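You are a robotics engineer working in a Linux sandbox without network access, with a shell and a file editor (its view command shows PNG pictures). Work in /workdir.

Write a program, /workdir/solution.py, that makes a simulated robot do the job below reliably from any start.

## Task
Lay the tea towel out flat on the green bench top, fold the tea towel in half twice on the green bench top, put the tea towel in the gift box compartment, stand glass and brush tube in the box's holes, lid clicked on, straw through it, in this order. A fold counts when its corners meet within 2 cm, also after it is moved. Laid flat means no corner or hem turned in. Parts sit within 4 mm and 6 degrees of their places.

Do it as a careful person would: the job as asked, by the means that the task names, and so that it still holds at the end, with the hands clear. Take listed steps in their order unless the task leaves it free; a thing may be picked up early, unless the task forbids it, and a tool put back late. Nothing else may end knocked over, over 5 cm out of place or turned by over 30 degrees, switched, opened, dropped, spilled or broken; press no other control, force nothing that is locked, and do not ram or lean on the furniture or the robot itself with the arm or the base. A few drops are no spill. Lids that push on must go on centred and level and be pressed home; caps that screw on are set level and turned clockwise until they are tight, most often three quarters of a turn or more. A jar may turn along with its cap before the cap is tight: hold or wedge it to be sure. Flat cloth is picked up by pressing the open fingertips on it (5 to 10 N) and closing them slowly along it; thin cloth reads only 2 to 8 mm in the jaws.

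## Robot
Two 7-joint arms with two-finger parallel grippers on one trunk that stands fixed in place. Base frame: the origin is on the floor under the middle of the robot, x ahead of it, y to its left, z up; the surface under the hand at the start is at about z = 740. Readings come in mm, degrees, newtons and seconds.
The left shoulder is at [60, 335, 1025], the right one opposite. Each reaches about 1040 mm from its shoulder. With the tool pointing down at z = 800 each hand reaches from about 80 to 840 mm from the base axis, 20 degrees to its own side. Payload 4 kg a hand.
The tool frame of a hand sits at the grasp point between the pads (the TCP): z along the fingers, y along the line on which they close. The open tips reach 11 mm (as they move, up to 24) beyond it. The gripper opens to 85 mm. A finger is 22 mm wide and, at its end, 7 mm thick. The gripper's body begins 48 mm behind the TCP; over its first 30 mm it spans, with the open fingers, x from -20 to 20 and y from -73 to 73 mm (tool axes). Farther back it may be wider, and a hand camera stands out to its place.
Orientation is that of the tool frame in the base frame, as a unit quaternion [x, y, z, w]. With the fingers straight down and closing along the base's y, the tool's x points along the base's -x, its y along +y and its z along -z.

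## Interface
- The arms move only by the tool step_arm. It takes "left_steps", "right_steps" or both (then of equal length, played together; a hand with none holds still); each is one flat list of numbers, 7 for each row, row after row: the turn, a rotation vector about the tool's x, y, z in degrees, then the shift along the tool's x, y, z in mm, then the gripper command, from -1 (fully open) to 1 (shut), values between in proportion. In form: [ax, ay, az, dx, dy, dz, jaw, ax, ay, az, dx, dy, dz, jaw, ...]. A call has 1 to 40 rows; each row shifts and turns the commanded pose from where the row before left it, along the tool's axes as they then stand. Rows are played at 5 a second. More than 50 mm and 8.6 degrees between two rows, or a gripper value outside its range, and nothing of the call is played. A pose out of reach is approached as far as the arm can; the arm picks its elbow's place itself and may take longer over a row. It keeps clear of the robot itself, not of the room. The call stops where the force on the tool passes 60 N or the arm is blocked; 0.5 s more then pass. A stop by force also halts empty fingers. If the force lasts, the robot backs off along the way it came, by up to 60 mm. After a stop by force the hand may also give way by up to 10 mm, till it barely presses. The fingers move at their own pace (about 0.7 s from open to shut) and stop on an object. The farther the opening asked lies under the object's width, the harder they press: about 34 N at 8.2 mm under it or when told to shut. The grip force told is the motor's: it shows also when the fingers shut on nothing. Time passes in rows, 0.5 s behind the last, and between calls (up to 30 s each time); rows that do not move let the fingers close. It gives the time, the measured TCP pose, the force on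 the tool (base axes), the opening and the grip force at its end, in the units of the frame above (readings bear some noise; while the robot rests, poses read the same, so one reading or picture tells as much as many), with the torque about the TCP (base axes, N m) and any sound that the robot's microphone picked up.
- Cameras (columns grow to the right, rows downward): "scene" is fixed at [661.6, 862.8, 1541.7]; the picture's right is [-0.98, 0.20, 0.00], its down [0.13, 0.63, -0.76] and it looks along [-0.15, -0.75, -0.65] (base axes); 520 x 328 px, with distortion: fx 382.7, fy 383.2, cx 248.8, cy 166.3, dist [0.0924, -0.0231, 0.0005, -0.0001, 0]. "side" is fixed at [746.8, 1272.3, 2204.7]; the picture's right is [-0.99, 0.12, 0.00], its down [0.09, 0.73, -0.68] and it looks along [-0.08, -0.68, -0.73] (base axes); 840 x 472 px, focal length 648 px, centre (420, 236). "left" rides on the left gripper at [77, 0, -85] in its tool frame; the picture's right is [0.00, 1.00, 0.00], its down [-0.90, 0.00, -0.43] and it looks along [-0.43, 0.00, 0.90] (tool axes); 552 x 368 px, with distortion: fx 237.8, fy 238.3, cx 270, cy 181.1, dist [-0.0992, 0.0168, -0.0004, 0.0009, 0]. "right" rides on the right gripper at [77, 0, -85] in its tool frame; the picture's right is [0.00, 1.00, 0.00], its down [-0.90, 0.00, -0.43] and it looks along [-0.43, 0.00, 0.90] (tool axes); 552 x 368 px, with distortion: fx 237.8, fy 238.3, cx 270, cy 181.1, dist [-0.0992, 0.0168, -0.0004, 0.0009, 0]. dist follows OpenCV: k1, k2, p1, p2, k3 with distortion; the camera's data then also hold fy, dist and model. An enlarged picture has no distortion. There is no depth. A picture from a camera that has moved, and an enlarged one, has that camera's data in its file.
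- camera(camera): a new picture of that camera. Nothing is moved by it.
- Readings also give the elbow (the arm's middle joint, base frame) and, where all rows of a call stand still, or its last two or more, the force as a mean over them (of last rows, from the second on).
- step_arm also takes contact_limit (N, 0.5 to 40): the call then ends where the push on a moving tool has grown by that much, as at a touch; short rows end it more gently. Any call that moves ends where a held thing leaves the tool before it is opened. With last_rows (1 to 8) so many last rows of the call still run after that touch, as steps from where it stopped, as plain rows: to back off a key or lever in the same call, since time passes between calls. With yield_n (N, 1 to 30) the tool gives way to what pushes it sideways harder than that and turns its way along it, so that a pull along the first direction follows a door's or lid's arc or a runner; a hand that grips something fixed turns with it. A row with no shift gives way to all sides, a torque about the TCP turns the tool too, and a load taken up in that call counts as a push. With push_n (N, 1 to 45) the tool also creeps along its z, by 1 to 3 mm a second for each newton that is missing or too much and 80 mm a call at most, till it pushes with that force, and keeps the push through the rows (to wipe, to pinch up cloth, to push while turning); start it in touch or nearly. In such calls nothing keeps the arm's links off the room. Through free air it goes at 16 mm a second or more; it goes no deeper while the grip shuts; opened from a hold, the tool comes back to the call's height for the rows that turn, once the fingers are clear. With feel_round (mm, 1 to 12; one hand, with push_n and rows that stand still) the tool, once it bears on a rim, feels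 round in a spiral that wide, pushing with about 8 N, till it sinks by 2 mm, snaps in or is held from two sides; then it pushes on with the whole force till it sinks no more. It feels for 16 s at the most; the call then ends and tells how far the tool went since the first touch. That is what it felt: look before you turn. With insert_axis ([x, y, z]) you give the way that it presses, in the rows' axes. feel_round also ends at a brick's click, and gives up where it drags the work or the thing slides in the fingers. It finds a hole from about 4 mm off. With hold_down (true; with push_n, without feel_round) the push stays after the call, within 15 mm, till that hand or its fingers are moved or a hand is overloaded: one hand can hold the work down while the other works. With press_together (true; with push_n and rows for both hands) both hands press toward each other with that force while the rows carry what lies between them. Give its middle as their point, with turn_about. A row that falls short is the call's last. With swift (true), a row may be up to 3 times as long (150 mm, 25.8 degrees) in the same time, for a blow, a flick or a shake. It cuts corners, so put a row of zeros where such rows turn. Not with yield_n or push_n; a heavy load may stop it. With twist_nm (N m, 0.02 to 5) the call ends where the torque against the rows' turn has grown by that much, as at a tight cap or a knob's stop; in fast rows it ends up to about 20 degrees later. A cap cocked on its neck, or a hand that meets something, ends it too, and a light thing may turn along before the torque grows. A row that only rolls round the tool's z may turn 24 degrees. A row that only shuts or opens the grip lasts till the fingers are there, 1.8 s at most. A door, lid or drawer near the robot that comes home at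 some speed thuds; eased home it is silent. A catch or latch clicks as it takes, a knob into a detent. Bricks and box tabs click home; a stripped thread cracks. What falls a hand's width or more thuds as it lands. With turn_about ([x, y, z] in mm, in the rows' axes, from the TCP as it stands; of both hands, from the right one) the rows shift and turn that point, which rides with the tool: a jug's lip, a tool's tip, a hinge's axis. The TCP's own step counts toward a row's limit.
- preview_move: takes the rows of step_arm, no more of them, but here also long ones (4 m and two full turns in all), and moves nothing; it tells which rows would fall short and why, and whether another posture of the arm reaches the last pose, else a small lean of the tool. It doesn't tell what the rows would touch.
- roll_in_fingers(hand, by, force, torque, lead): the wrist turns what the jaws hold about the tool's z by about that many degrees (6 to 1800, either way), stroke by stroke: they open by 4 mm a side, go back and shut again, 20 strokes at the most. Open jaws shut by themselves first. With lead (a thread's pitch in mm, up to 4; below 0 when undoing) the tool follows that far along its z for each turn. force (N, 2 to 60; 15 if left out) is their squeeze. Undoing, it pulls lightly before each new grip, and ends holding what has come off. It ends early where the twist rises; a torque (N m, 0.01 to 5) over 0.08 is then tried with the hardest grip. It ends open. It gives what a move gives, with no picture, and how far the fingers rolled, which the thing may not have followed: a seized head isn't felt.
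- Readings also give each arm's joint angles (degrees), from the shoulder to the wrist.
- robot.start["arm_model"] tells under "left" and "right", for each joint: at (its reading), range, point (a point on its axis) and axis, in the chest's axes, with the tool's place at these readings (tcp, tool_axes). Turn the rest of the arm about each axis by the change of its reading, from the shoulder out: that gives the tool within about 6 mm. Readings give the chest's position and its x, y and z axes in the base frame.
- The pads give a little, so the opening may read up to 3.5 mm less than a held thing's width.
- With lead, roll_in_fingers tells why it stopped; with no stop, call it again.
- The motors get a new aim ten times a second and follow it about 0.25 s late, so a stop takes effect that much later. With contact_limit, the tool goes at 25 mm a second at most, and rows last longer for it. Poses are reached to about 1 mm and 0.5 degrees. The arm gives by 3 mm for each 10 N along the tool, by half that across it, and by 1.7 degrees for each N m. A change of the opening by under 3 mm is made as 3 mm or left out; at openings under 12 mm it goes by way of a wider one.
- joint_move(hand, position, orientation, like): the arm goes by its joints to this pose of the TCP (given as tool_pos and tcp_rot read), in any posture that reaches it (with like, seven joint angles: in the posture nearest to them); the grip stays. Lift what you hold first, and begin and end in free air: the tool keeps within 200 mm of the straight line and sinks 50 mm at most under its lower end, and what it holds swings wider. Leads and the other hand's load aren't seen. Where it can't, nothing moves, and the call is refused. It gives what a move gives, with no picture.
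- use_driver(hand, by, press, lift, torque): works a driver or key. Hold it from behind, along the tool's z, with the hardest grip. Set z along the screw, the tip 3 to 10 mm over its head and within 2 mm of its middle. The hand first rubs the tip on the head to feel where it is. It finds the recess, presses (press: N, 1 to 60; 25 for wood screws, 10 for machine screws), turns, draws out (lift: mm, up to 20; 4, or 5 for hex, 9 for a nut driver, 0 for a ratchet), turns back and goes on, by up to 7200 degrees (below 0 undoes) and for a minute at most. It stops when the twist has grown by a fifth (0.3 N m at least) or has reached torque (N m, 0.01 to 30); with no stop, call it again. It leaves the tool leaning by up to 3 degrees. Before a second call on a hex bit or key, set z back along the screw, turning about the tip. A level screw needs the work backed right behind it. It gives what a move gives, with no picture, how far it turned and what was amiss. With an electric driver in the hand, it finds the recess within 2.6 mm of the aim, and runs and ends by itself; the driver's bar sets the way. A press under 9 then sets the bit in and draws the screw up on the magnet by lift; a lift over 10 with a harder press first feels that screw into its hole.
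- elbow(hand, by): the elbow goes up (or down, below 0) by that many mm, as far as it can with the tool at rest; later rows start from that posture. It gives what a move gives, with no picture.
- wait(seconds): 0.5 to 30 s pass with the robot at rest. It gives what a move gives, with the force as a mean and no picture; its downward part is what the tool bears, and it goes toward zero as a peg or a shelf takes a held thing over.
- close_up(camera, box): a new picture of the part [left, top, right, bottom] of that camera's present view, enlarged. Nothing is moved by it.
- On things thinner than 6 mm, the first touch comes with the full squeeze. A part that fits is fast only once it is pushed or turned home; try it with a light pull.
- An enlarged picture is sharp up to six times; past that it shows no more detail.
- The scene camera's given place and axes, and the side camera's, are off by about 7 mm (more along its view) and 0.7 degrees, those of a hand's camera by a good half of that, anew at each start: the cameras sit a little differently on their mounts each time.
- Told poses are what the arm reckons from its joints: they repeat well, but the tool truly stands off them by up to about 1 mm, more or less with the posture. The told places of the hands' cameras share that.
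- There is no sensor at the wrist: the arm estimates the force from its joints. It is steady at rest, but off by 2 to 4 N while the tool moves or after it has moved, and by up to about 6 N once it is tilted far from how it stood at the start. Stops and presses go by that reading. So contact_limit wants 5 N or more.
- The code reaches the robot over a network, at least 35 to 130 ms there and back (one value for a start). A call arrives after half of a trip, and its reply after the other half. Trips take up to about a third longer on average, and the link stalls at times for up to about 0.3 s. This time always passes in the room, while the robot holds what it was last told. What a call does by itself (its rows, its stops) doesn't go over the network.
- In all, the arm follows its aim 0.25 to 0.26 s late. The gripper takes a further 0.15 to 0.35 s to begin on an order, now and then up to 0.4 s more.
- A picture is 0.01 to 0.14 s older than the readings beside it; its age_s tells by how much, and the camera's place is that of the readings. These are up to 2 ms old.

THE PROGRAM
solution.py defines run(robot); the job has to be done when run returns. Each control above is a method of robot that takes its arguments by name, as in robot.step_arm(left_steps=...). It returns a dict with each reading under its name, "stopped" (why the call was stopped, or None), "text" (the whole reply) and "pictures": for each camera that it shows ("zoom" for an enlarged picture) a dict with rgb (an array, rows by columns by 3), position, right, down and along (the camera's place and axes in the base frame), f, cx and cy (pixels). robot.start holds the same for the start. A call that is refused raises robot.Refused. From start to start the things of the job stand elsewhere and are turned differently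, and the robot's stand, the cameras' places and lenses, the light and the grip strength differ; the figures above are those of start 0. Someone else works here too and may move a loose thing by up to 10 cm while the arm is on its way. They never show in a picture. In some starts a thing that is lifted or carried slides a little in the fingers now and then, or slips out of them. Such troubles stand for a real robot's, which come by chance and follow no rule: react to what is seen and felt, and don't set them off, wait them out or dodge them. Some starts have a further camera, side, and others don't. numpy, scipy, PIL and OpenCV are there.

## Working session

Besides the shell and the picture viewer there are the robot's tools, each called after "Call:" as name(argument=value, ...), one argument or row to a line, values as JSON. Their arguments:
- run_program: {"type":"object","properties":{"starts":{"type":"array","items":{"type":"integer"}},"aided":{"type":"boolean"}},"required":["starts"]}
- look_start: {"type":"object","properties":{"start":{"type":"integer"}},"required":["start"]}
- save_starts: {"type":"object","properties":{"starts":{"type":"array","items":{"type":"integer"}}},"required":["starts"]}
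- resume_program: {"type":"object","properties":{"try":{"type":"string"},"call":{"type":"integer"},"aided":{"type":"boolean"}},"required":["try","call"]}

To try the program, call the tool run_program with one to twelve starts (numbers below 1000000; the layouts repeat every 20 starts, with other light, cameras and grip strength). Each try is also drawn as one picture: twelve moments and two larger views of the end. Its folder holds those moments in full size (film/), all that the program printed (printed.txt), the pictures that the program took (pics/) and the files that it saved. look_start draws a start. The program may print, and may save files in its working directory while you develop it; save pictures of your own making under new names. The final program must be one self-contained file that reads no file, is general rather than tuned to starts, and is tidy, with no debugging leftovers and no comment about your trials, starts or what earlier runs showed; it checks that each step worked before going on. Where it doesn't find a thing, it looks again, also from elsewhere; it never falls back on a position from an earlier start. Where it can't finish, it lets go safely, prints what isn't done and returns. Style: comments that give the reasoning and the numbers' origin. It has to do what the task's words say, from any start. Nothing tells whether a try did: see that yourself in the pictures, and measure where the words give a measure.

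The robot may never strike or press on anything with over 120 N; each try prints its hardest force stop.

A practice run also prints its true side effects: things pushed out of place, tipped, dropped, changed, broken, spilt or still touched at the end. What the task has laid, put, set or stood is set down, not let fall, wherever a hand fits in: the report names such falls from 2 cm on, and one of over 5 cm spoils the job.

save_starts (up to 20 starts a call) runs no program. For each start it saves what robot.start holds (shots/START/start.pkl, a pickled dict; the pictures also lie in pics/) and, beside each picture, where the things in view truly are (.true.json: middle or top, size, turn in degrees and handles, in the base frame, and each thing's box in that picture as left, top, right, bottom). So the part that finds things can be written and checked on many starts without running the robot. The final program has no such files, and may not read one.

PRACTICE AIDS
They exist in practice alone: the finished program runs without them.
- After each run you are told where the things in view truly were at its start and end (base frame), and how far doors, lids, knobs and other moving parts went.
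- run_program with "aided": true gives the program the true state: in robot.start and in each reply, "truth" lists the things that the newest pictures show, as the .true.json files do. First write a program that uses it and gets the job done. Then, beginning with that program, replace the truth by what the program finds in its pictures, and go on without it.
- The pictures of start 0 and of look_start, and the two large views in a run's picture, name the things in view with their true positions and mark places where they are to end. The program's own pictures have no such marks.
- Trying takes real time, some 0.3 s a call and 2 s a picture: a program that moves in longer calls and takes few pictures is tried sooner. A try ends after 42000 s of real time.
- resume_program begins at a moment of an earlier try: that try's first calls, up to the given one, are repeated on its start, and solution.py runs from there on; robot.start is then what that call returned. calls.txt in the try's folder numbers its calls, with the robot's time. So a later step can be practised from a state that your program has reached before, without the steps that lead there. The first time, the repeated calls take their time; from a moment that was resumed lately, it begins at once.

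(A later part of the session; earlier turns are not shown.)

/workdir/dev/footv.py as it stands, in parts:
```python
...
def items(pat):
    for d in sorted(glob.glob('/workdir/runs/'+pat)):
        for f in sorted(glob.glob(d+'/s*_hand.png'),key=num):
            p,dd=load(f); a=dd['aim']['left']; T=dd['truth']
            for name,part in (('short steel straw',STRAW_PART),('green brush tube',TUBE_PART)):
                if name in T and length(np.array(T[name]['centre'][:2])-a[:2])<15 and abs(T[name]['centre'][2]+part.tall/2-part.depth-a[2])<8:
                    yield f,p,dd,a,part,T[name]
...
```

Call:
run_program(
  starts=[801,803,804,806,808,809,810,814,815,816,817,819],
)

```text
start 801: the program ran to its end; ended at 476 s after 239 calls; force stops 0; side effects: none; picture: runs/044_start801/film.png
truly, at the start (base frame, mm): tea towel middle [424.0, 399.0, 760.0], its own corners [[540.0, 507.0, 751.0], [529.0, 403.0, 754.0], [305.0, 334.0, 741.0], [461.0, 445.0, 791.0]], 23% lying open; green bench top top [630.0, 230.0, 740.0], turned 90.0 degrees; gift box compartment top [624.0, -18.0, 744.0], turned 0.0 degrees; gift box middle [588.0, -18.0, 760.0], turned 0.0 degrees; gift glass middle [314.0, -31.0, 801.0], turned 89.0 degrees; short steel straw middle [313.0, -101.0, 822.0], turned 89.0 degrees; green brush tube middle [312.0, -157.0, 801.0], turned 89.0 degrees; dark gift lid middle [315.0, 51.0, 753.0], turned 89.0 degrees; narrow parts tray middle [313.0, -49.0, 754.0], turned -91.0 degrees
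truly, at the end (base frame, mm): tea towel middle [619.0, -20.0, 748.0], its own corners [[548.0, 81.0, 747.0], [547.0, 80.0, 745.0], [545.0, 75.0, 763.0], [546.0, 77.0, 748.0]], 26% lying open; green bench top top [630.0, 230.0, 740.0], turned 90.0 degrees; gift box compartment top [624.0, -17.0, 744.0], turned 0.0 degrees; gift box middle [588.0, -17.0, 760.0], turned 0.0 degrees; gift glass middle [477.0, -112.0, 800.0], turned 99.0 degrees; short steel straw middle [476.0, -112.0, 826.0], turned 99.0 degrees; green brush tube middle [477.0, -31.0, 800.0], turned 99.0 degrees; dark gift lid middle [477.0, -113.0, 857.0], turned 99.0 degrees; narrow parts tray middle [312.0, -49.0, 754.0], turned -91.0 degrees
The gift box is packed.

start 803: the program ran to its end; ended at 477 s after 250 calls; force stops 0; side effects: none; picture: runs/044_start803/film.png
truly, at the start (base frame, mm): tea towel middle [375.0, 412.0, 762.0], its own corners [[497.0, 489.0, 753.0], [481.0, 415.0, 741.0], [270.0, 330.0, 741.0], [430.0, 448.0, 788.0]], 24% lying open; green bench top top [630.0, 230.0, 740.0], turned 90.0 degrees; gift box compartment top [601.0, 103.0, 744.0], turned 103.0 degrees; gift box middle [609.0, 68.0, 760.0], turned 103.0 degrees; gift glass middle [291.0, -44.0, 801.0], turned 90.0 degrees; short steel straw middle [291.0, -114.0, 822.0], turned 90.0 degrees; green brush tube middle [291.0, -170.0, 801.0], turned 90.0 degrees; dark gift lid middle [291.0, 38.0, 753.0], turned 90.0 degrees; narrow parts tray middle [291.0, -62.0, 754.0], turned -90.0 degrees
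truly, at the end (base frame, mm): tea towel middle [605.0, 113.0, 750.0], its own corners [[491.0, 154.0, 749.0], [498.0, 153.0, 750.0], [484.0, 160.0, 747.0], [492.0, 158.0, 748.0]], 25% lying open; green bench top top [630.0, 230.0, 740.0], turned 90.0 degrees; gift box compartment top [601.0, 104.0, 744.0], turned 103.0 degrees; gift box middle [609.0, 69.0, 760.0], turned 103.0 degrees; gift glass middle [726.0, -16.0, 800.0], turned 152.0 degrees; short steel straw middle [726.0, -16.0, 826.0], turned 150.0 degrees; green brush tube middle [649.0, -35.0, 800.0], turned 115.0 degrees; dark gift lid middle [726.0, -16.0, 855.0], turned 150.0 degrees; narrow parts tray middle [290.0, -62.0, 754.0], turned -90.0 degrees
The gift box is packed.

start 804: the program ran to its end; ended at 415 s after 205 calls; force stops 0; side effects: none; picture: runs/044_start804/film.png
truly, at the start (base frame, mm): tea towel middle [502.0, 482.0, 760.0], its own corners [[609.0, 583.0, 765.0], [577.0, 494.0, 743.0], [408.0, 396.0, 741.0], [581.0, 525.0, 775.0]], 22% lying open; green bench top top [680.0, 280.0, 740.0], turned 90.0 degrees; gift box compartment top [653.0, -5.0, 744.0], turned -71.0 degrees; gift box middle [641.0, 29.0, 760.0], turned -71.0 degrees; gift glass middle [366.0, -46.0, 801.0], turned 89.0 degrees; short steel straw middle [365.0, -117.0, 822.0], turned 89.0 degrees; green brush tube middle [364.0, -172.0, 801.0], turned 89.0 degrees; dark gift lid middle [368.0, 35.0, 753.0], turned 89.0 degrees; narrow parts tray middle [366.0, -64.0, 754.0], turned -91.0 degrees
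truly, at the end (base frame, mm): tea towel middle [654.0, 6.0, 748.0], its own corners [[532.0, 33.0, 750.0], [533.0, 38.0, 745.0], [536.0, 35.0, 758.0], [538.0, 35.0, 750.0]], 26% lying open; green bench top top [680.0, 280.0, 740.0], turned 90.0 degrees; gift box compartment top [653.0, -4.0, 744.0], turned -71.0 degrees; gift box middle [642.0, 30.0, 760.0], turned -71.0 degrees; gift glass middle [516.0, 101.0, 800.0], turned 101.0 degrees; short steel straw middle [516.0, 100.0, 826.0], turned 101.0 degrees; green brush tube middle [592.0, 129.0, 800.0], turned 99.0 degrees; dark gift lid middle [516.0, 101.0, 857.0], turned 101.0 degrees; narrow parts tray middle [366.0, -64.0, 754.0], turned -91.0 degrees
The gift box is packed.

start 806: the program ran to its end; ended at 1779 s after 779 calls; force stops 0; side effects: none; picture: runs/044_start806/film.png
truly, at the start (base frame, mm): tea towel middle [412.0, 457.0, 762.0], its own corners [[502.0, 554.0, 743.0], [498.0, 468.0, 741.0], [312.0, 367.0, 741.0], [459.0, 485.0, 771.0]], 22% lying open; green bench top top [630.0, 280.0, 740.0], turned 90.0 degrees; gift box compartment top [581.0, 8.0, 744.0], turned -64.0 degrees; gift box middle [565.0, 40.0, 760.0], turned -64.0 degrees; gift glass middle [302.0, -25.0, 801.0], turned 91.0 degrees; short steel straw middle [303.0, -95.0, 822.0], turned 91.0 degrees; green brush tube middle [303.0, -151.0, 801.0], turned 91.0 degrees; dark gift lid middle [301.0, 57.0, 753.0], turned 91.0 degrees; narrow parts tray middle [302.0, -43.0, 754.0], turned -89.0 degrees
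truly, at the end (base frame, mm): tea towel middle [583.0, 13.0, 748.0], its own corners [[468.0, 37.0, 761.0], [468.0, 37.0, 751.0], [463.0, 39.0, 746.0], [457.0, 33.0, 745.0]], 27% lying open; green bench top top [630.0, 280.0, 740.0], turned 90.0 degrees; gift box compartment top [581.0, 8.0, 744.0], turned -64.0 degrees; gift box middle [565.0, 41.0, 760.0], turned -64.0 degrees; gift glass middle [432.0, 98.0, 800.0], turned 100.0 degrees; short steel straw middle [431.0, 99.0, 826.0], turned 99.0 degrees; green brush tube middle [503.0, 133.0, 800.0], turned 100.0 degrees; dark gift lid middle [432.0, 98.0, 855.0], turned 99.0 degrees; narrow parts tray middle [301.0, -43.0, 754.0], turned -90.0 degrees
The gift box is packed.

start 808: the program ran to its end; ended at 419 s after 208 calls; force stops 0; side effects: none; picture: runs/044_start808/film.png
truly, at the start (base frame, mm): tea towel middle [455.0, 444.0, 768.0], its own corners [[553.0, 548.0, 760.0], [540.0, 455.0, 747.0], [389.0, 351.0, 741.0], [433.0, 521.0, 775.0]], 18% lying open; green bench top top [630.0, 230.0, 740.0], turned 90.0 degrees; gift box compartment top [709.0, 21.0, 744.0], turned 11.0 degrees; gift box middle [674.0, 14.0, 760.0], turned 11.0 degrees; gift glass middle [317.0, -59.0, 801.0], turned 91.0 degrees; short steel straw middle [318.0, -129.0, 822.0], turned 91.0 degrees; green brush tube middle [319.0, -185.0, 801.0], turned 91.0 degrees; dark gift lid middle [315.0, 23.0, 753.0], turned 91.0 degrees; narrow parts tray middle [317.0, -77.0, 754.0], turned -89.0 degrees
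truly, at the end (base frame, mm): tea towel middle [703.0, 16.0, 748.0], its own corners [[606.0, 98.0, 748.0], [606.0, 96.0, 745.0], [610.0, 95.0, 753.0], [613.0, 92.0, 749.0]], 27% lying open; green bench top top [630.0, 230.0, 740.0], turned 90.0 degrees; gift box compartment top [710.0, 22.0, 744.0], turned 11.0 degrees; gift box middle [675.0, 15.0, 760.0], turned 11.0 degrees; gift glass middle [586.0, -99.0, 800.0], turned 101.0 degrees; short steel straw middle [586.0, -98.0, 826.0], turned 102.0 degrees; green brush tube middle [570.0, -21.0, 800.0], turned 100.0 degrees; dark gift lid middle [586.0, -99.0, 857.0], turned 102.0 degrees; narrow parts tray middle [317.0, -76.0, 754.0], turned -89.0 degrees
The gift box is packed.

start 809: the program ran to its end; ended at 808 s after 362 calls; force stops 0; side effects: none; picture: runs/044_start809/film.png
truly, at the start (base frame, mm): tea towel middle [489.0, 417.0, 761.0], its own corners [[629.0, 481.0, 751.0], [611.0, 406.0, 741.0], [372.0, 345.0, 741.0], [468.0, 497.0, 754.0]], 23% lying open; green bench top top [630.0, 230.0, 740.0], turned 90.0 degrees; gift box compartment top [547.0, 77.0, 744.0], turned 93.0 degrees; gift box middle [549.0, 41.0, 760.0], turned 93.0 degrees; gift glass middle [324.0, -96.0, 801.0], turned 90.0 degrees; short steel straw middle [325.0, -166.0, 822.0], turned 90.0 degrees; green brush tube middle [325.0, -222.0, 801.0], turned 90.0 degrees; dark gift lid middle [324.0, -14.0, 753.0], turned 90.0 degrees; narrow parts tray middle [324.0, -114.0, 754.0], turned -90.0 degrees
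truly, at the end (base frame, mm): tea towel middle [553.0, 80.0, 749.0], its own corners [[440.0, 124.0, 748.0], [442.0, 136.0, 750.0], [446.0, 146.0, 754.0], [446.0, 145.0, 752.0]], 27% lying open; green bench top top [630.0, 230.0, 740.0], turned 90.0 degrees; gift box compartment top [547.0, 77.0, 744.0], turned 93.0 degrees; gift box middle [549.0, 41.0, 760.0], turned 93.0 degrees; gift glass middle [650.0, -63.0, 800.0], turned 124.0 degrees; short steel straw middle [649.0, -62.0, 826.0], turned 127.0 degrees; green brush tube middle [571.0, -67.0, 800.0], turned 100.0 degrees; dark gift lid middle [650.0, -63.0, 857.0], turned 127.0 degrees; narrow parts tray middle [324.0, -114.0, 754.0], turned -90.0 degrees
The gift box is packed.

start 810: the program ran to its end; ended at 1059 s after 480 calls; force stops 0; side effects: none; picture: runs/044_start810/film.png
truly, at the start (base frame, mm): tea towel middle [373.0, 376.0, 764.0], its own corners [[433.0, 502.0, 755.0], [477.0, 387.0, 741.0], [287.0, 290.0, 741.0], [412.0, 370.0, 763.0]], 21% lying open; green bench top top [630.0, 230.0, 740.0], turned 90.0 degrees; gift box compartment top [537.0, -181.0, 744.0], turned -94.0 degrees; gift box middle [539.0, -145.0, 760.0], turned -94.0 degrees; gift glass middle [303.0, -33.0, 801.0], turned 92.0 degrees; short steel straw middle [305.0, -103.0, 822.0], turned 92.0 degrees; green brush tube middle [307.0, -158.0, 801.0], turned 92.0 degrees; dark gift lid middle [300.0, 49.0, 753.0], turned 92.0 degrees; narrow parts tray middle [303.0, -51.0, 754.0], turned -88.0 degrees
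truly, at the end (base frame, mm): tea towel middle [540.0, -170.0, 748.0], its own corners [[447.0, -92.0, 747.0], [442.0, -89.0, 745.0], [446.0, -93.0, 756.0], [441.0, -94.0, 746.0]], 26% lying open; green bench top top [630.0, 230.0, 740.0], turned 90.0 degrees; gift box compartment top [537.0, -181.0, 744.0], turned -94.0 degrees; gift box middle [539.0, -145.0, 760.0], turned -94.0 degrees; gift glass middle [453.0, -30.0, 800.0], turned 101.0 degrees; short steel straw middle [453.0, -30.0, 826.0], turned 100.0 degrees; green brush tube middle [532.0, -34.0, 800.0], turned 100.0 degrees; dark gift lid middle [453.0, -30.0, 855.0], turned 100.0 degrees; narrow parts tray middle [304.0, -51.0, 754.0], turned -88.0 degrees
The gift box is packed.

start 814: the program ran to its end; ended at 710 s after 330 calls; force stops 0; side effects: none; picture: runs/044_start814/film.png
truly, at the start (base frame, mm): tea towel middle [418.0, 414.0, 763.0], its own corners [[509.0, 533.0, 757.0], [511.0, 451.0, 741.0], [336.0, 317.0, 741.0], [471.0, 474.0, 782.0]], 22% lying open; green bench top top [630.0, 230.0, 740.0], turned 90.0 degrees; gift box compartment top [565.0, 40.0, 744.0], turned 114.0 degrees; gift box middle [580.0, 7.0, 760.0], turned 114.0 degrees; gift glass middle [306.0, -44.0, 801.0], turned 96.0 degrees; short steel straw middle [313.0, -114.0, 822.0], turned 96.0 degrees; green brush tube middle [319.0, -170.0, 801.0], turned 96.0 degrees; dark gift lid middle [297.0, 37.0, 753.0], turned 96.0 degrees; narrow parts tray middle [308.0, -62.0, 754.0], turned -84.0 degrees
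truly, at the end (base frame, mm): tea towel middle [560.0, 47.0, 749.0], its own corners [[441.0, 70.0, 754.0], [439.0, 69.0, 753.0], [437.0, 62.0, 749.0], [434.0, 65.0, 748.0]], 26% lying open; green bench top top [630.0, 230.0, 740.0], turned 90.0 degrees; gift box compartment top [565.0, 39.0, 744.0], turned 114.0 degrees; gift box middle [580.0, 7.0, 760.0], turned 114.0 degrees; gift glass middle [713.0, -55.0, 800.0], turned 154.0 degrees; short steel straw middle [714.0, -56.0, 826.0], turned 151.0 degrees; green brush tube middle [640.0, -88.0, 800.0], turned 131.0 degrees; dark gift lid middle [713.0, -55.0, 855.0], turned 153.0 degrees; narrow parts tray middle [308.0, -62.0, 754.0], turned -84.0 degrees
The gift box is packed.

start 815: the program ran to its end; ended at 401 s after 208 calls; force stops 0; side effects: none; picture: runs/044_start815/film.png
truly, at the start (base frame, mm): tea towel middle [411.0, 395.0, 761.0], its own corners [[540.0, 489.0, 760.0], [531.0, 405.0, 741.0], [334.0, 366.0, 741.0], [347.0, 464.0, 744.0]], 24% lying open; green bench top top [630.0, 230.0, 740.0], turned 90.0 degrees; gift box compartment top [587.0, 130.0, 744.0], turned 92.0 degrees; gift box middle [588.0, 94.0, 760.0], turned 92.0 degrees; gift glass middle [339.0, -64.0, 801.0], turned 90.0 degrees; short steel straw middle [340.0, -134.0, 822.0], turned 90.0 degrees; green brush tube middle [340.0, -190.0, 801.0], turned 90.0 degrees; dark gift lid middle [339.0, 18.0, 753.0], turned 90.0 degrees; narrow parts tray middle [339.0, -82.0, 754.0], turned -90.0 degrees
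truly, at the end (base frame, mm): tea towel middle [595.0, 139.0, 748.0], its own corners [[490.0, 206.0, 749.0], [497.0, 207.0, 750.0], [492.0, 208.0, 745.0], [496.0, 209.0, 746.0]], 26% lying open; green bench top top [630.0, 230.0, 740.0], turned 90.0 degrees; gift box compartment top [587.0, 131.0, 744.0], turned 92.0 degrees; gift box middle [588.0, 95.0, 760.0], turned 92.0 degrees; gift glass middle [687.0, -12.0, 800.0], turned 138.0 degrees; short steel straw middle [687.0, -12.0, 826.0], turned 139.0 degrees; green brush tube middle [607.0, -14.0, 800.0], turned 100.0 degrees; dark gift lid middle [687.0, -12.0, 855.0], turned 140.0 degrees; narrow parts tray middle [340.0, -82.0, 754.0], turned -90.0 degrees
The gift box is packed.

start 816: the program ran to its end; ended at 600 s after 293 calls; force stops 0; side effects: none; picture: runs/044_start816/film.png
truly, at the start (base frame, mm): tea towel middle [469.0, 419.0, 760.0], its own corners [[582.0, 520.0, 766.0], [568.0, 446.0, 750.0], [395.0, 293.0, 741.0], [496.0, 472.0, 776.0]], 23% lying open; green bench top top [630.0, 230.0, 740.0], turned 90.0 degrees; gift box compartment top [551.0, 123.0, 744.0], turned 86.0 degrees; gift box middle [549.0, 87.0, 760.0], turned 86.0 degrees; gift glass middle [299.0, -66.0, 801.0], turned 87.0 degrees; short steel straw middle [295.0, -136.0, 822.0], turned 87.0 degrees; green brush tube middle [292.0, -191.0, 801.0], turned 87.0 degrees; dark gift lid middle [304.0, 16.0, 753.0], turned 87.0 degrees; narrow parts tray middle [298.0, -84.0, 754.0], turned -93.0 degrees
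truly, at the end (base frame, mm): tea towel middle [556.0, 135.0, 749.0], its own corners [[455.0, 207.0, 748.0], [462.0, 206.0, 750.0], [453.0, 207.0, 751.0], [479.0, 190.0, 750.0]], 26% lying open; green bench top top [630.0, 230.0, 740.0], turned 90.0 degrees; gift box compartment top [552.0, 123.0, 744.0], turned 86.0 degrees; gift box middle [550.0, 87.0, 760.0], turned 86.0 degrees; gift glass middle [639.0, -28.0, 800.0], turned 109.0 degrees; short steel straw middle [640.0, -28.0, 826.0], turned 105.0 degrees; green brush tube middle [559.0, -24.0, 800.0], turned 111.0 degrees; dark gift lid middle [640.0, -29.0, 857.0], turned 108.0 degrees; narrow parts tray middle [300.0, -84.0, 754.0], turned -93.0 degrees
The gift box is packed.

start 817: the program ran to its end; ended at 433 s after 212 calls; force stops 0; side effects: none; picture: runs/044_start817/film.png
truly, at the start (base frame, mm): tea towel middle [469.0, 459.0, 764.0], its own corners [[600.0, 538.0, 751.0], [566.0, 437.0, 741.0], [380.0, 459.0, 742.0], [510.0, 503.0, 779.0]], 21% lying open; green bench top top [630.0, 230.0, 740.0], turned 90.0 degrees; gift box compartment top [573.0, -38.0, 744.0], turned -80.0 degrees; gift box middle [567.0, -2.0, 760.0], turned -80.0 degrees; gift glass middle [304.0, -61.0, 801.0], turned 94.0 degrees; short steel straw middle [309.0, -131.0, 822.0], turned 94.0 degrees; green brush tube middle [313.0, -187.0, 801.0], turned 94.0 degrees; dark gift lid middle [298.0, 21.0, 753.0], turned 94.0 degrees; narrow parts tray middle [305.0, -79.0, 754.0], turned -86.0 degrees
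truly, at the end (base frame, mm): tea towel middle [577.0, -27.0, 748.0], its own corners [[464.0, 23.0, 752.0], [471.0, 24.0, 753.0], [463.0, 31.0, 745.0], [470.0, 28.0, 748.0]], 27% lying open; green bench top top [630.0, 230.0, 740.0], turned 90.0 degrees; gift box compartment top [575.0, -38.0, 744.0], turned -80.0 degrees; gift box middle [569.0, -3.0, 760.0], turned -80.0 degrees; gift glass middle [456.0, 89.0, 800.0], turned 99.0 degrees; short steel straw middle [456.0, 90.0, 826.0], turned 100.0 degrees; green brush tube middle [534.0, 103.0, 800.0], turned 100.0 degrees; dark gift lid middle [456.0, 89.0, 857.0], turned 100.0 degrees; narrow parts tray middle [306.0, -79.0, 754.0], turned -86.0 degrees
The gift box is packed.

start 819: the program ran to its end; ended at 449 s after 220 calls; force stops 0; side effects: none; picture: runs/044_start819/film.png
truly, at the start (base frame, mm): tea towel middle [481.0, 544.0, 763.0], its own corners [[607.0, 625.0, 750.0], [598.0, 544.0, 741.0], [358.0, 498.0, 741.0], [539.0, 574.0, 787.0]], 24% lying open; green bench top top [630.0, 330.0, 740.0], turned 90.0 degrees; gift box compartment top [578.0, 47.0, 744.0], turned -87.0 degrees; gift box middle [576.0, 83.0, 760.0], turned -87.0 degrees; gift glass middle [304.0, 44.0, 801.0], turned 87.0 degrees; short steel straw middle [301.0, -26.0, 822.0], turned 87.0 degrees; green brush tube middle [298.0, -82.0, 801.0], turned 87.0 degrees; dark gift lid middle [309.0, 126.0, 753.0], turned 87.0 degrees; narrow parts tray middle [304.0, 26.0, 754.0], turned -93.0 degrees
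truly, at the end (base frame, mm): tea towel middle [580.0, 59.0, 748.0], its own corners [[477.0, 126.0, 747.0], [482.0, 126.0, 750.0], [476.0, 130.0, 745.0], [486.0, 128.0, 747.0]], 26% lying open; green bench top top [630.0, 330.0, 740.0], turned 90.0 degrees; gift box compartment top [578.0, 47.0, 744.0], turned -87.0 degrees; gift box middle [576.0, 83.0, 760.0], turned -87.0 degrees; gift glass middle [477.0, 189.0, 800.0], turned 98.0 degrees; short steel straw middle [478.0, 190.0, 826.0], turned 114.0 degrees; green brush tube middle [557.0, 193.0, 800.0], turned 100.0 degrees; dark gift lid middle [477.0, 189.0, 855.0], turned 90.0 degrees; narrow parts tray middle [303.0, 26.0, 754.0], turned -93.0 degrees
The gift box is packed.
```

```bash
cd /workdir && python3 - <<'E'
import numpy as np, itertools
d={801:[[548.0, 81.0, 747.0], [547.0, 80.0, 745.0], [545.0, 75.0, 763.0], [546.0, 77.0, 748.0]],
803:[[491.0, 154.0, 749.0], [498.0, 153.0, 750.0], [484.0, 160.0, 747.0], [492.0, 158.0, 748.0]],
804:[[532.0, 33.0, 750.0], [533.0, 38.0, 745.0], [536.0, 35.0, 758.0], [538.0, 35.0, 750.0]],
806:[[468.0, 37.0, 761.0], [468.0, 37.0, 751.0], [463.0, 39.0, 746.0], [457.0, 33.0, 745.0]],
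808:[[606.0, 98.0, 748.0], [606.0, 96.0, 745.0], [610.0, 95.0, 753.0], [613.0, 92.0, 749.0]],
809:[[440.0, 124.0, 748.0], [442.0, 136.0, 750.0], [446.0, 146.0, 754.0], [446.0, 145.0, 752.0]],
810:[[447.0, -92.0, 747.0], [442.0, -89.0, 745.0], [446.0, -93.0, 756.0], [441.0, -94.0, 746.0]],
814:[[441.0, 70.0, 754.0], [439.0, 69.0, 753.0], [437.0, 62.0, 749.0], [434.0, 65.0, 748.0]],
815:[[490.0, 206.0, 749.0], [497.0, 207.0, 750.0], [492.0, 208.0, 745.0], [496.0, 209.0, 746.0]],
816:[[455.0, 207.0, 748.0], [462.0, 206.0, 750.0], [453.0, 207.0, 751.0], [479.0, 190.0, 750.0]],
817:[[464.0, 23.0, 752.0], [471.0, 24.0, 753.0], [463.0, 31.0, 745.0], [470.0, 28.0, 748.0]],
819:[[477.0, 126.0, 747.0], [482.0, 126.0, 750.0], [476.0, 130.0, 745.0], [486.0, 128.0, 747.0]]}
for k,c in d.items():
    c=np.array(c); print(k, {f'{i}{j}':round(np.linalg.norm(c[i]-c[j]),1) for i,j in itertools.combinations(range(4),2)}, 'xy max', round(max(np.linalg.norm((c[i]-c[j])[:2]) for i,j in itertools.combinations(range(4),2)),1))
E
ls runs/044_start809 runs/044_start809/pics | head -80
```

```text
801 {'01': np.float64(2.4), '02': np.float64(17.3), '03': np.float64(4.6), '12': np.float64(18.8), '13': np.float64(4.4), '23': np.float64(15.2)} xy max 6.7
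803 {'01': np.float64(7.1), '02': np.float64(9.4), '03': np.float64(4.2), '12': np.float64(15.9), '13': np.float64(8.1), '23': np.float64(8.3)} xy max 15.7
804 {'01': np.float64(7.1), '02': np.float64(9.2), '03': np.float64(6.3), '12': np.float64(13.7), '13': np.float64(7.7), '23': np.float64(8.2)} xy max 6.3
806 {'01': np.float64(10.0), '02': np.float64(15.9), '03': np.float64(19.8), '12': np.float64(7.3), '13': np.float64(13.2), '23': np.float64(8.5)} xy max 11.7
808 {'01': np.float64(3.6), '02': np.float64(7.1), '03': np.float64(9.3), '12': np.float64(9.0), '13': np.float64(9.0), '23': np.float64(5.8)} xy max 9.2
809 {'01': np.float64(12.3), '02': np.float64(23.6), '03': np.float64(22.2), '12': np.float64(11.5), '13': np.float64(10.0), '23': np.float64(2.2)} xy max 22.8
810 {'01': np.float64(6.2), '02': np.float64(9.1), '03': np.float64(6.4), '12': np.float64(12.4), '13': np.float64(5.2), '23': np.float64(11.2)} xy max 6.3
814 {'01': np.float64(2.4), '02': np.float64(10.2), '03': np.float64(10.5), '12': np.float64(8.3), '13': np.float64(8.1), '23': np.float64(4.4)} xy max 8.9
815 {'01': np.float64(7.1), '02': np.float64(4.9), '03': np.float64(7.3), '12': np.float64(7.1), '13': np.float64(4.6), '23': np.float64(4.2)} xy max 7.1
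816 {'01': np.float64(7.3), '02': np.float64(3.6), '03': np.float64(29.5), '12': np.float64(9.1), '13': np.float64(23.3), '23': np.float64(31.1)} xy max 31.1
817 {'01': np.float64(7.1), '02': np.float64(10.7), '03': np.float64(8.8), '12': np.float64(13.3), '13': np.float64(6.5), '23': np.float64(8.2)} xy max 10.6
819 {'01': np.float64(5.8), '02': np.float64(4.6), '03': np.float64(9.2), '12': np.float64(8.8), '13': np.float64(5.4), '23': np.float64(10.4)} xy max 10.2
runs/044_start809:
calls.txt
film
film.png
pics
printed.txt
solution.py

runs/044_start809/pics:
000_left.json
000_left.png
000_right.json
000_right.png
000_scene.json
000_scene.png
000_side.json
000_side.png
003_left.json
003_left.png
004_zoom.json
004_zoom.png
006_left.json
006_left.png
009_zoom.json
009_zoom.png
011_zoom.json
011_zoom.png
014_zoom.json
014_zoom.png
018_zoom.json
018_zoom.png
020_zoom.json
020_zoom.png
023_zoom.json
023_zoom.png
027_zoom.json
027_zoom.png
029_zoom.json
029_zoom.png
041_zoom.json
041_zoom.png
053_zoom.json
053_zoom.png
065_zoom.json
065_zoom.png
071_zoom.json
071_zoom.png
077_zoom.json
077_zoom.png
089_zoom.json
089_zoom.png
092_zoom.json
092_zoom.png
104_zoom.json
104_zoom.png
107_zoom.json
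107_zoom.png
119_zoom.json
119_zoom.png
130_zoom.json
130_zoom.png
146_zoom.json
146_zoom.png
156_zoom.json
156_zoom.png
161_zoom.json
161_zoom.png
166_zoom.json
166_zoom.png
176_zoom.json
176_zoom.png
186_zoom.json
186_zoom.png
197_zoom.json
197_zoom.png
202_zoom.json
202_zoom.png
206_zoom.json
206_zoom.png
211_zoom.json
```

```bash
cd /workdir && ls runs/044_start816/pics/*.png | xargs -n1 basename | tr '\n' ' '; echo; ls runs/044_start809/pics/*.png | xargs -n1 basename | tr '\n' ' '; echo; head -c 1500 runs/044_start816/calls.txt; cat dev/mont.py; cat dev/lp.py
```

```text
000_left.png 000_right.png 000_scene.png 000_side.png 003_left.png 004_zoom.png 006_left.png 009_zoom.png 011_zoom.png 014_zoom.png 018_zoom.png 020_zoom.png 023_zoom.png 027_zoom.png 029_zoom.png 041_zoom.png 045_zoom.png 057_zoom.png 061_zoom.png 073_zoom.png 085_zoom.png 097_zoom.png 102_zoom.png 107_zoom.png 118_zoom.png 128_zoom.png 139_zoom.png 144_zoom.png 149_zoom.png 151_zoom.png 153_zoom.png 164_zoom.png 171_zoom.png 179_zoom.png 187_zoom.png 193_zoom.png 200_zoom.png 208_zoom.png 215_zoom.png 223_right.png 224_zoom.png 226_right.png 234_zoom.png 236_left.png 237_zoom.png 239_left.png 241_zoom.png 243_zoom.png 249_zoom.png 250_zoom.png 252_zoom.png 257_zoom.png 259_zoom.png 261_zoom.png 267_zoom.png 268_zoom.png 270_zoom.png 271_zoom.png 279_zoom.png 281_zoom.png 283_zoom.png 285_zoom.png 287_zoom.png 288_zoom.png 289_zoom.png 290_zoom.png 291_zoom.png 292_zoom.png 293_zoom.png 294_zoom.png 295_zoom.png 297_zoom.png 300_zoom.png 305_zoom.png 306_zoom.png 308_zoom.png 313_zoom.png 320_zoom.png 322_zoom.png 324_zoom.png 329_zoom.png 337_zoom.png 
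000_left.png 000_right.png 000_scene.png 000_side.png 003_left.png 004_zoom.png 006_left.png 009_zoom.png 011_zoom.png 014_zoom.png 018_zoom.png 020_zoom.png 023_zoom.png 027_zoom.png 029_zoom.png 041_zoom.png 053_zoom.png 065_zoom.png 071_zoom.png 077_zoom.png 089_zoom.png 092_zoom.png 104_zoom.png 107_zoom.png 119_zoom.png 130_zoom.png 146_zoom.png 156_zoom.png 161_zoom.png 166_zoom.png 176_zoom.png 186_zoom.png 197_zoom.png 202_zoom.png 206_zoom.png 211_zoom.png 213_zoom.png 223_zoom.png 233_zoom.png 242_zoom.png 247_zoom.png 249_zoom.png 251_zoom.png 261_zoom.png 268_zoom.png 276_zoom.png 283_zoom.png 290_zoom.png 296_zoom.png 303_zoom.png 311_zoom.png 318_right.png 319_zoom.png 321_right.png 329_zoom.png 331_left.png 332_zoom.png 334_left.png 336_zoom.png 338_zoom.png 343_zoom.png 344_zoom.png 346_zoom.png 351_zoom.png 354_zoom.png 356_zoom.png 361_zoom.png 362_zoom.png 364_zoom.png 365_zoom.png 370_zoom.png 372_zoom.png 374_zoom.png 379_zoom.png 380_zoom.png 382_zoom.png 388_zoom.png 395_zoom.png 397_zoom.png 399_zoom.png 404_zoom.png 412_zoom.png 
1 5.2 s step_arm
2 5.3 s camera
3 5.5 s close_up
4 7.9 s step_arm
5 8.0 s camera
6 11.0 s step_arm
7 11.1 s close_up
8 14.3 s step_arm
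9 14.4 s close_up
10 17.6 s step_arm
11 17.7 s close_up
12 22.6 s step_arm
13 25.2 s step_arm
14 25.3 s close_up
15 28.5 s step_arm
16 28.6 s close_up
17 31.9 s step_arm
18 32.0 s close_up
19 36.1 s step_arm
20 38.1 s step_arm
21 38.2 s close_up
22 42.2 s step_arm
23 42.4 s close_up
24 45.3 s step_arm
25 46.3 s step_arm
26 47.3 s step_arm
27 49.9 s step_arm
28 53.3 s step_arm
29 55.3 s step_arm
30 60.2 s step_arm
31 62.9 s step_arm
32 63.0 s close_up
33 65.6 s step_arm
34 68.2 s step_arm
35 68.3 s close_up
36 74.5 s step_arm
37 75.5 s step_arm
38 76.5 s step_arm
39 79.1 s step_arm
40 84.0 s step_arm
41 86.0 s step_arm
42 90.9 s step_arm
43 93.6 s step_arm
44 93.7 s close_up
45 96.2 s step_arm
46 98.8 s step_arm
47 98.9 s close_up
48 103.7 s step_arm
49 104.7 s step_arm
50 105.7 s step_arm
51 108.3 s step_arm
52 114.3 s step_arm
53 116.3 s step_arm
54 121.3 s step_arm
55 123.9 s step_arm
56 124.0 s close_up
57 126.0 s step_arm
58 127.0 s step_arm
59 128.0 s step_arm
60 131.2 s step_arm
61 135.1 s step_arm
62 138.7 s step_arm
63 141.3 s step_arm
64 144.1 s step_arm
65 144.2 s close_up
66 146.9 s step_arm
67 149.9 s step_arm
68 150.9 s step_arm
69 151.9 s step_arm
70 154.6 s step_arm
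71 159.2 s step_arm
72 163.3 s step_arm
73 164.9 s step_arm
74 168.8 s step_arm
75 168.9 s close_up
76 171.6 s step_arm
77 178.8 s step_arm
78 182.0 s step_arm
79 18import sys, cv2, numpy as np, os
def mont(files, out, cols=3, w=552):
    ims=[]
    for f in files:
        im=cv2.imread(f) if isinstance(f,str) else f
        if im is None: continue
        im=cv2.resize(im,(w,int(im.shape[0]*w/im.shape[1])),interpolation=cv2.INTER_AREA if im.shape[1]>w else cv2.INTER_CUBIC)
        if isinstance(f,str): cv2.putText(im,os.path.basename(f)[:-4],(4,16),0,0.5,(0,255,255),1)
        ims.append(im)
    rows=[]
    for r in range(0,len(ims),cols):
        R=ims[r:r+cols]; h=max(i.shape[0] for i in R)
        R=[np.pad(i,((0,h-i.shape[0]),(0,0),(0,0))) for i in R]+[np.zeros((h,w,3),np.uint8)]*(cols-len(R))
        rows.append(np.hstack(R))
    cv2.imwrite(out,np.vstack(rows))
if __name__=='__main__':
    mont(sys.argv[4:],sys.argv[1],int(sys.argv[2]),int(sys.argv[3]))
import pickle,sys,glob
exec(''.join(open(f).read() for f in sorted(glob.glob('/workdir/f/[a-s]_*.py'))))
np.set_printoptions(suppress=True,precision=1,linewidth=200)
log=print
def load(f):
    d=pickle.load(open(f[:-4]+'.pkl','rb')); d['data']['rgb']=cv2.imread(f[:-4]+'.png')[...,::-1]
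    return Picture(d['data'],d['mount'],d['gain']),d
```

View /workdir/runs/044_start816/film.png

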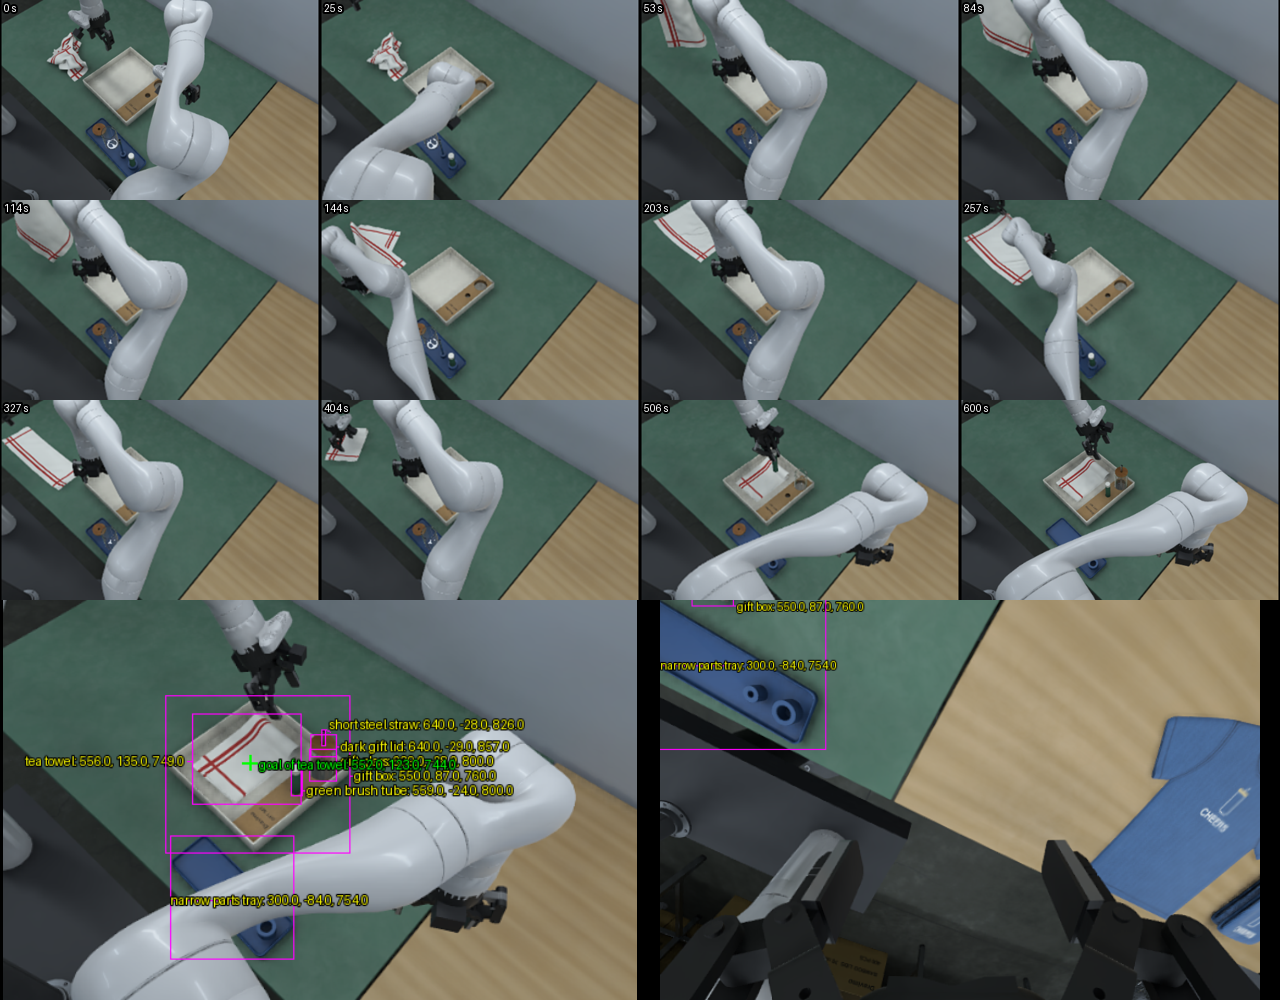

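```bash
cd /workdir && P=runs/044_start816/pics; python3 dev/mont.py /tmp/m816.png 3 600 $P/149_zoom.png $P/151_zoom.png $P/153_zoom.png $P/164_zoom.png $P/171_zoom.png $P/179_zoom.png $P/187_zoom.png $P/193_zoom.png $P/200_zoom.png $P/208_zoom.png $P/215_zoom.png $P/234_zoom.png; P=runs/044_start809/pics; python3 dev/mont.py /tmp/m809.png 3 600 $P/247_zoom.png $P/249_zoom.png $P/251_zoom.png $P/261_zoom.png $P/268_zoom.png $P/276_zoom.png $P/283_zoom.png $P/290_zoom.png $P/296_zoom.png $P/303_zoom.png $P/311_zoom.png $P/329_zoom.png; python3 -c "
from PIL import Image; print(Image.open('/workdir/runs/044_start809/pics/329_zoom.png').size)"
```

```text
(552, 372)
```

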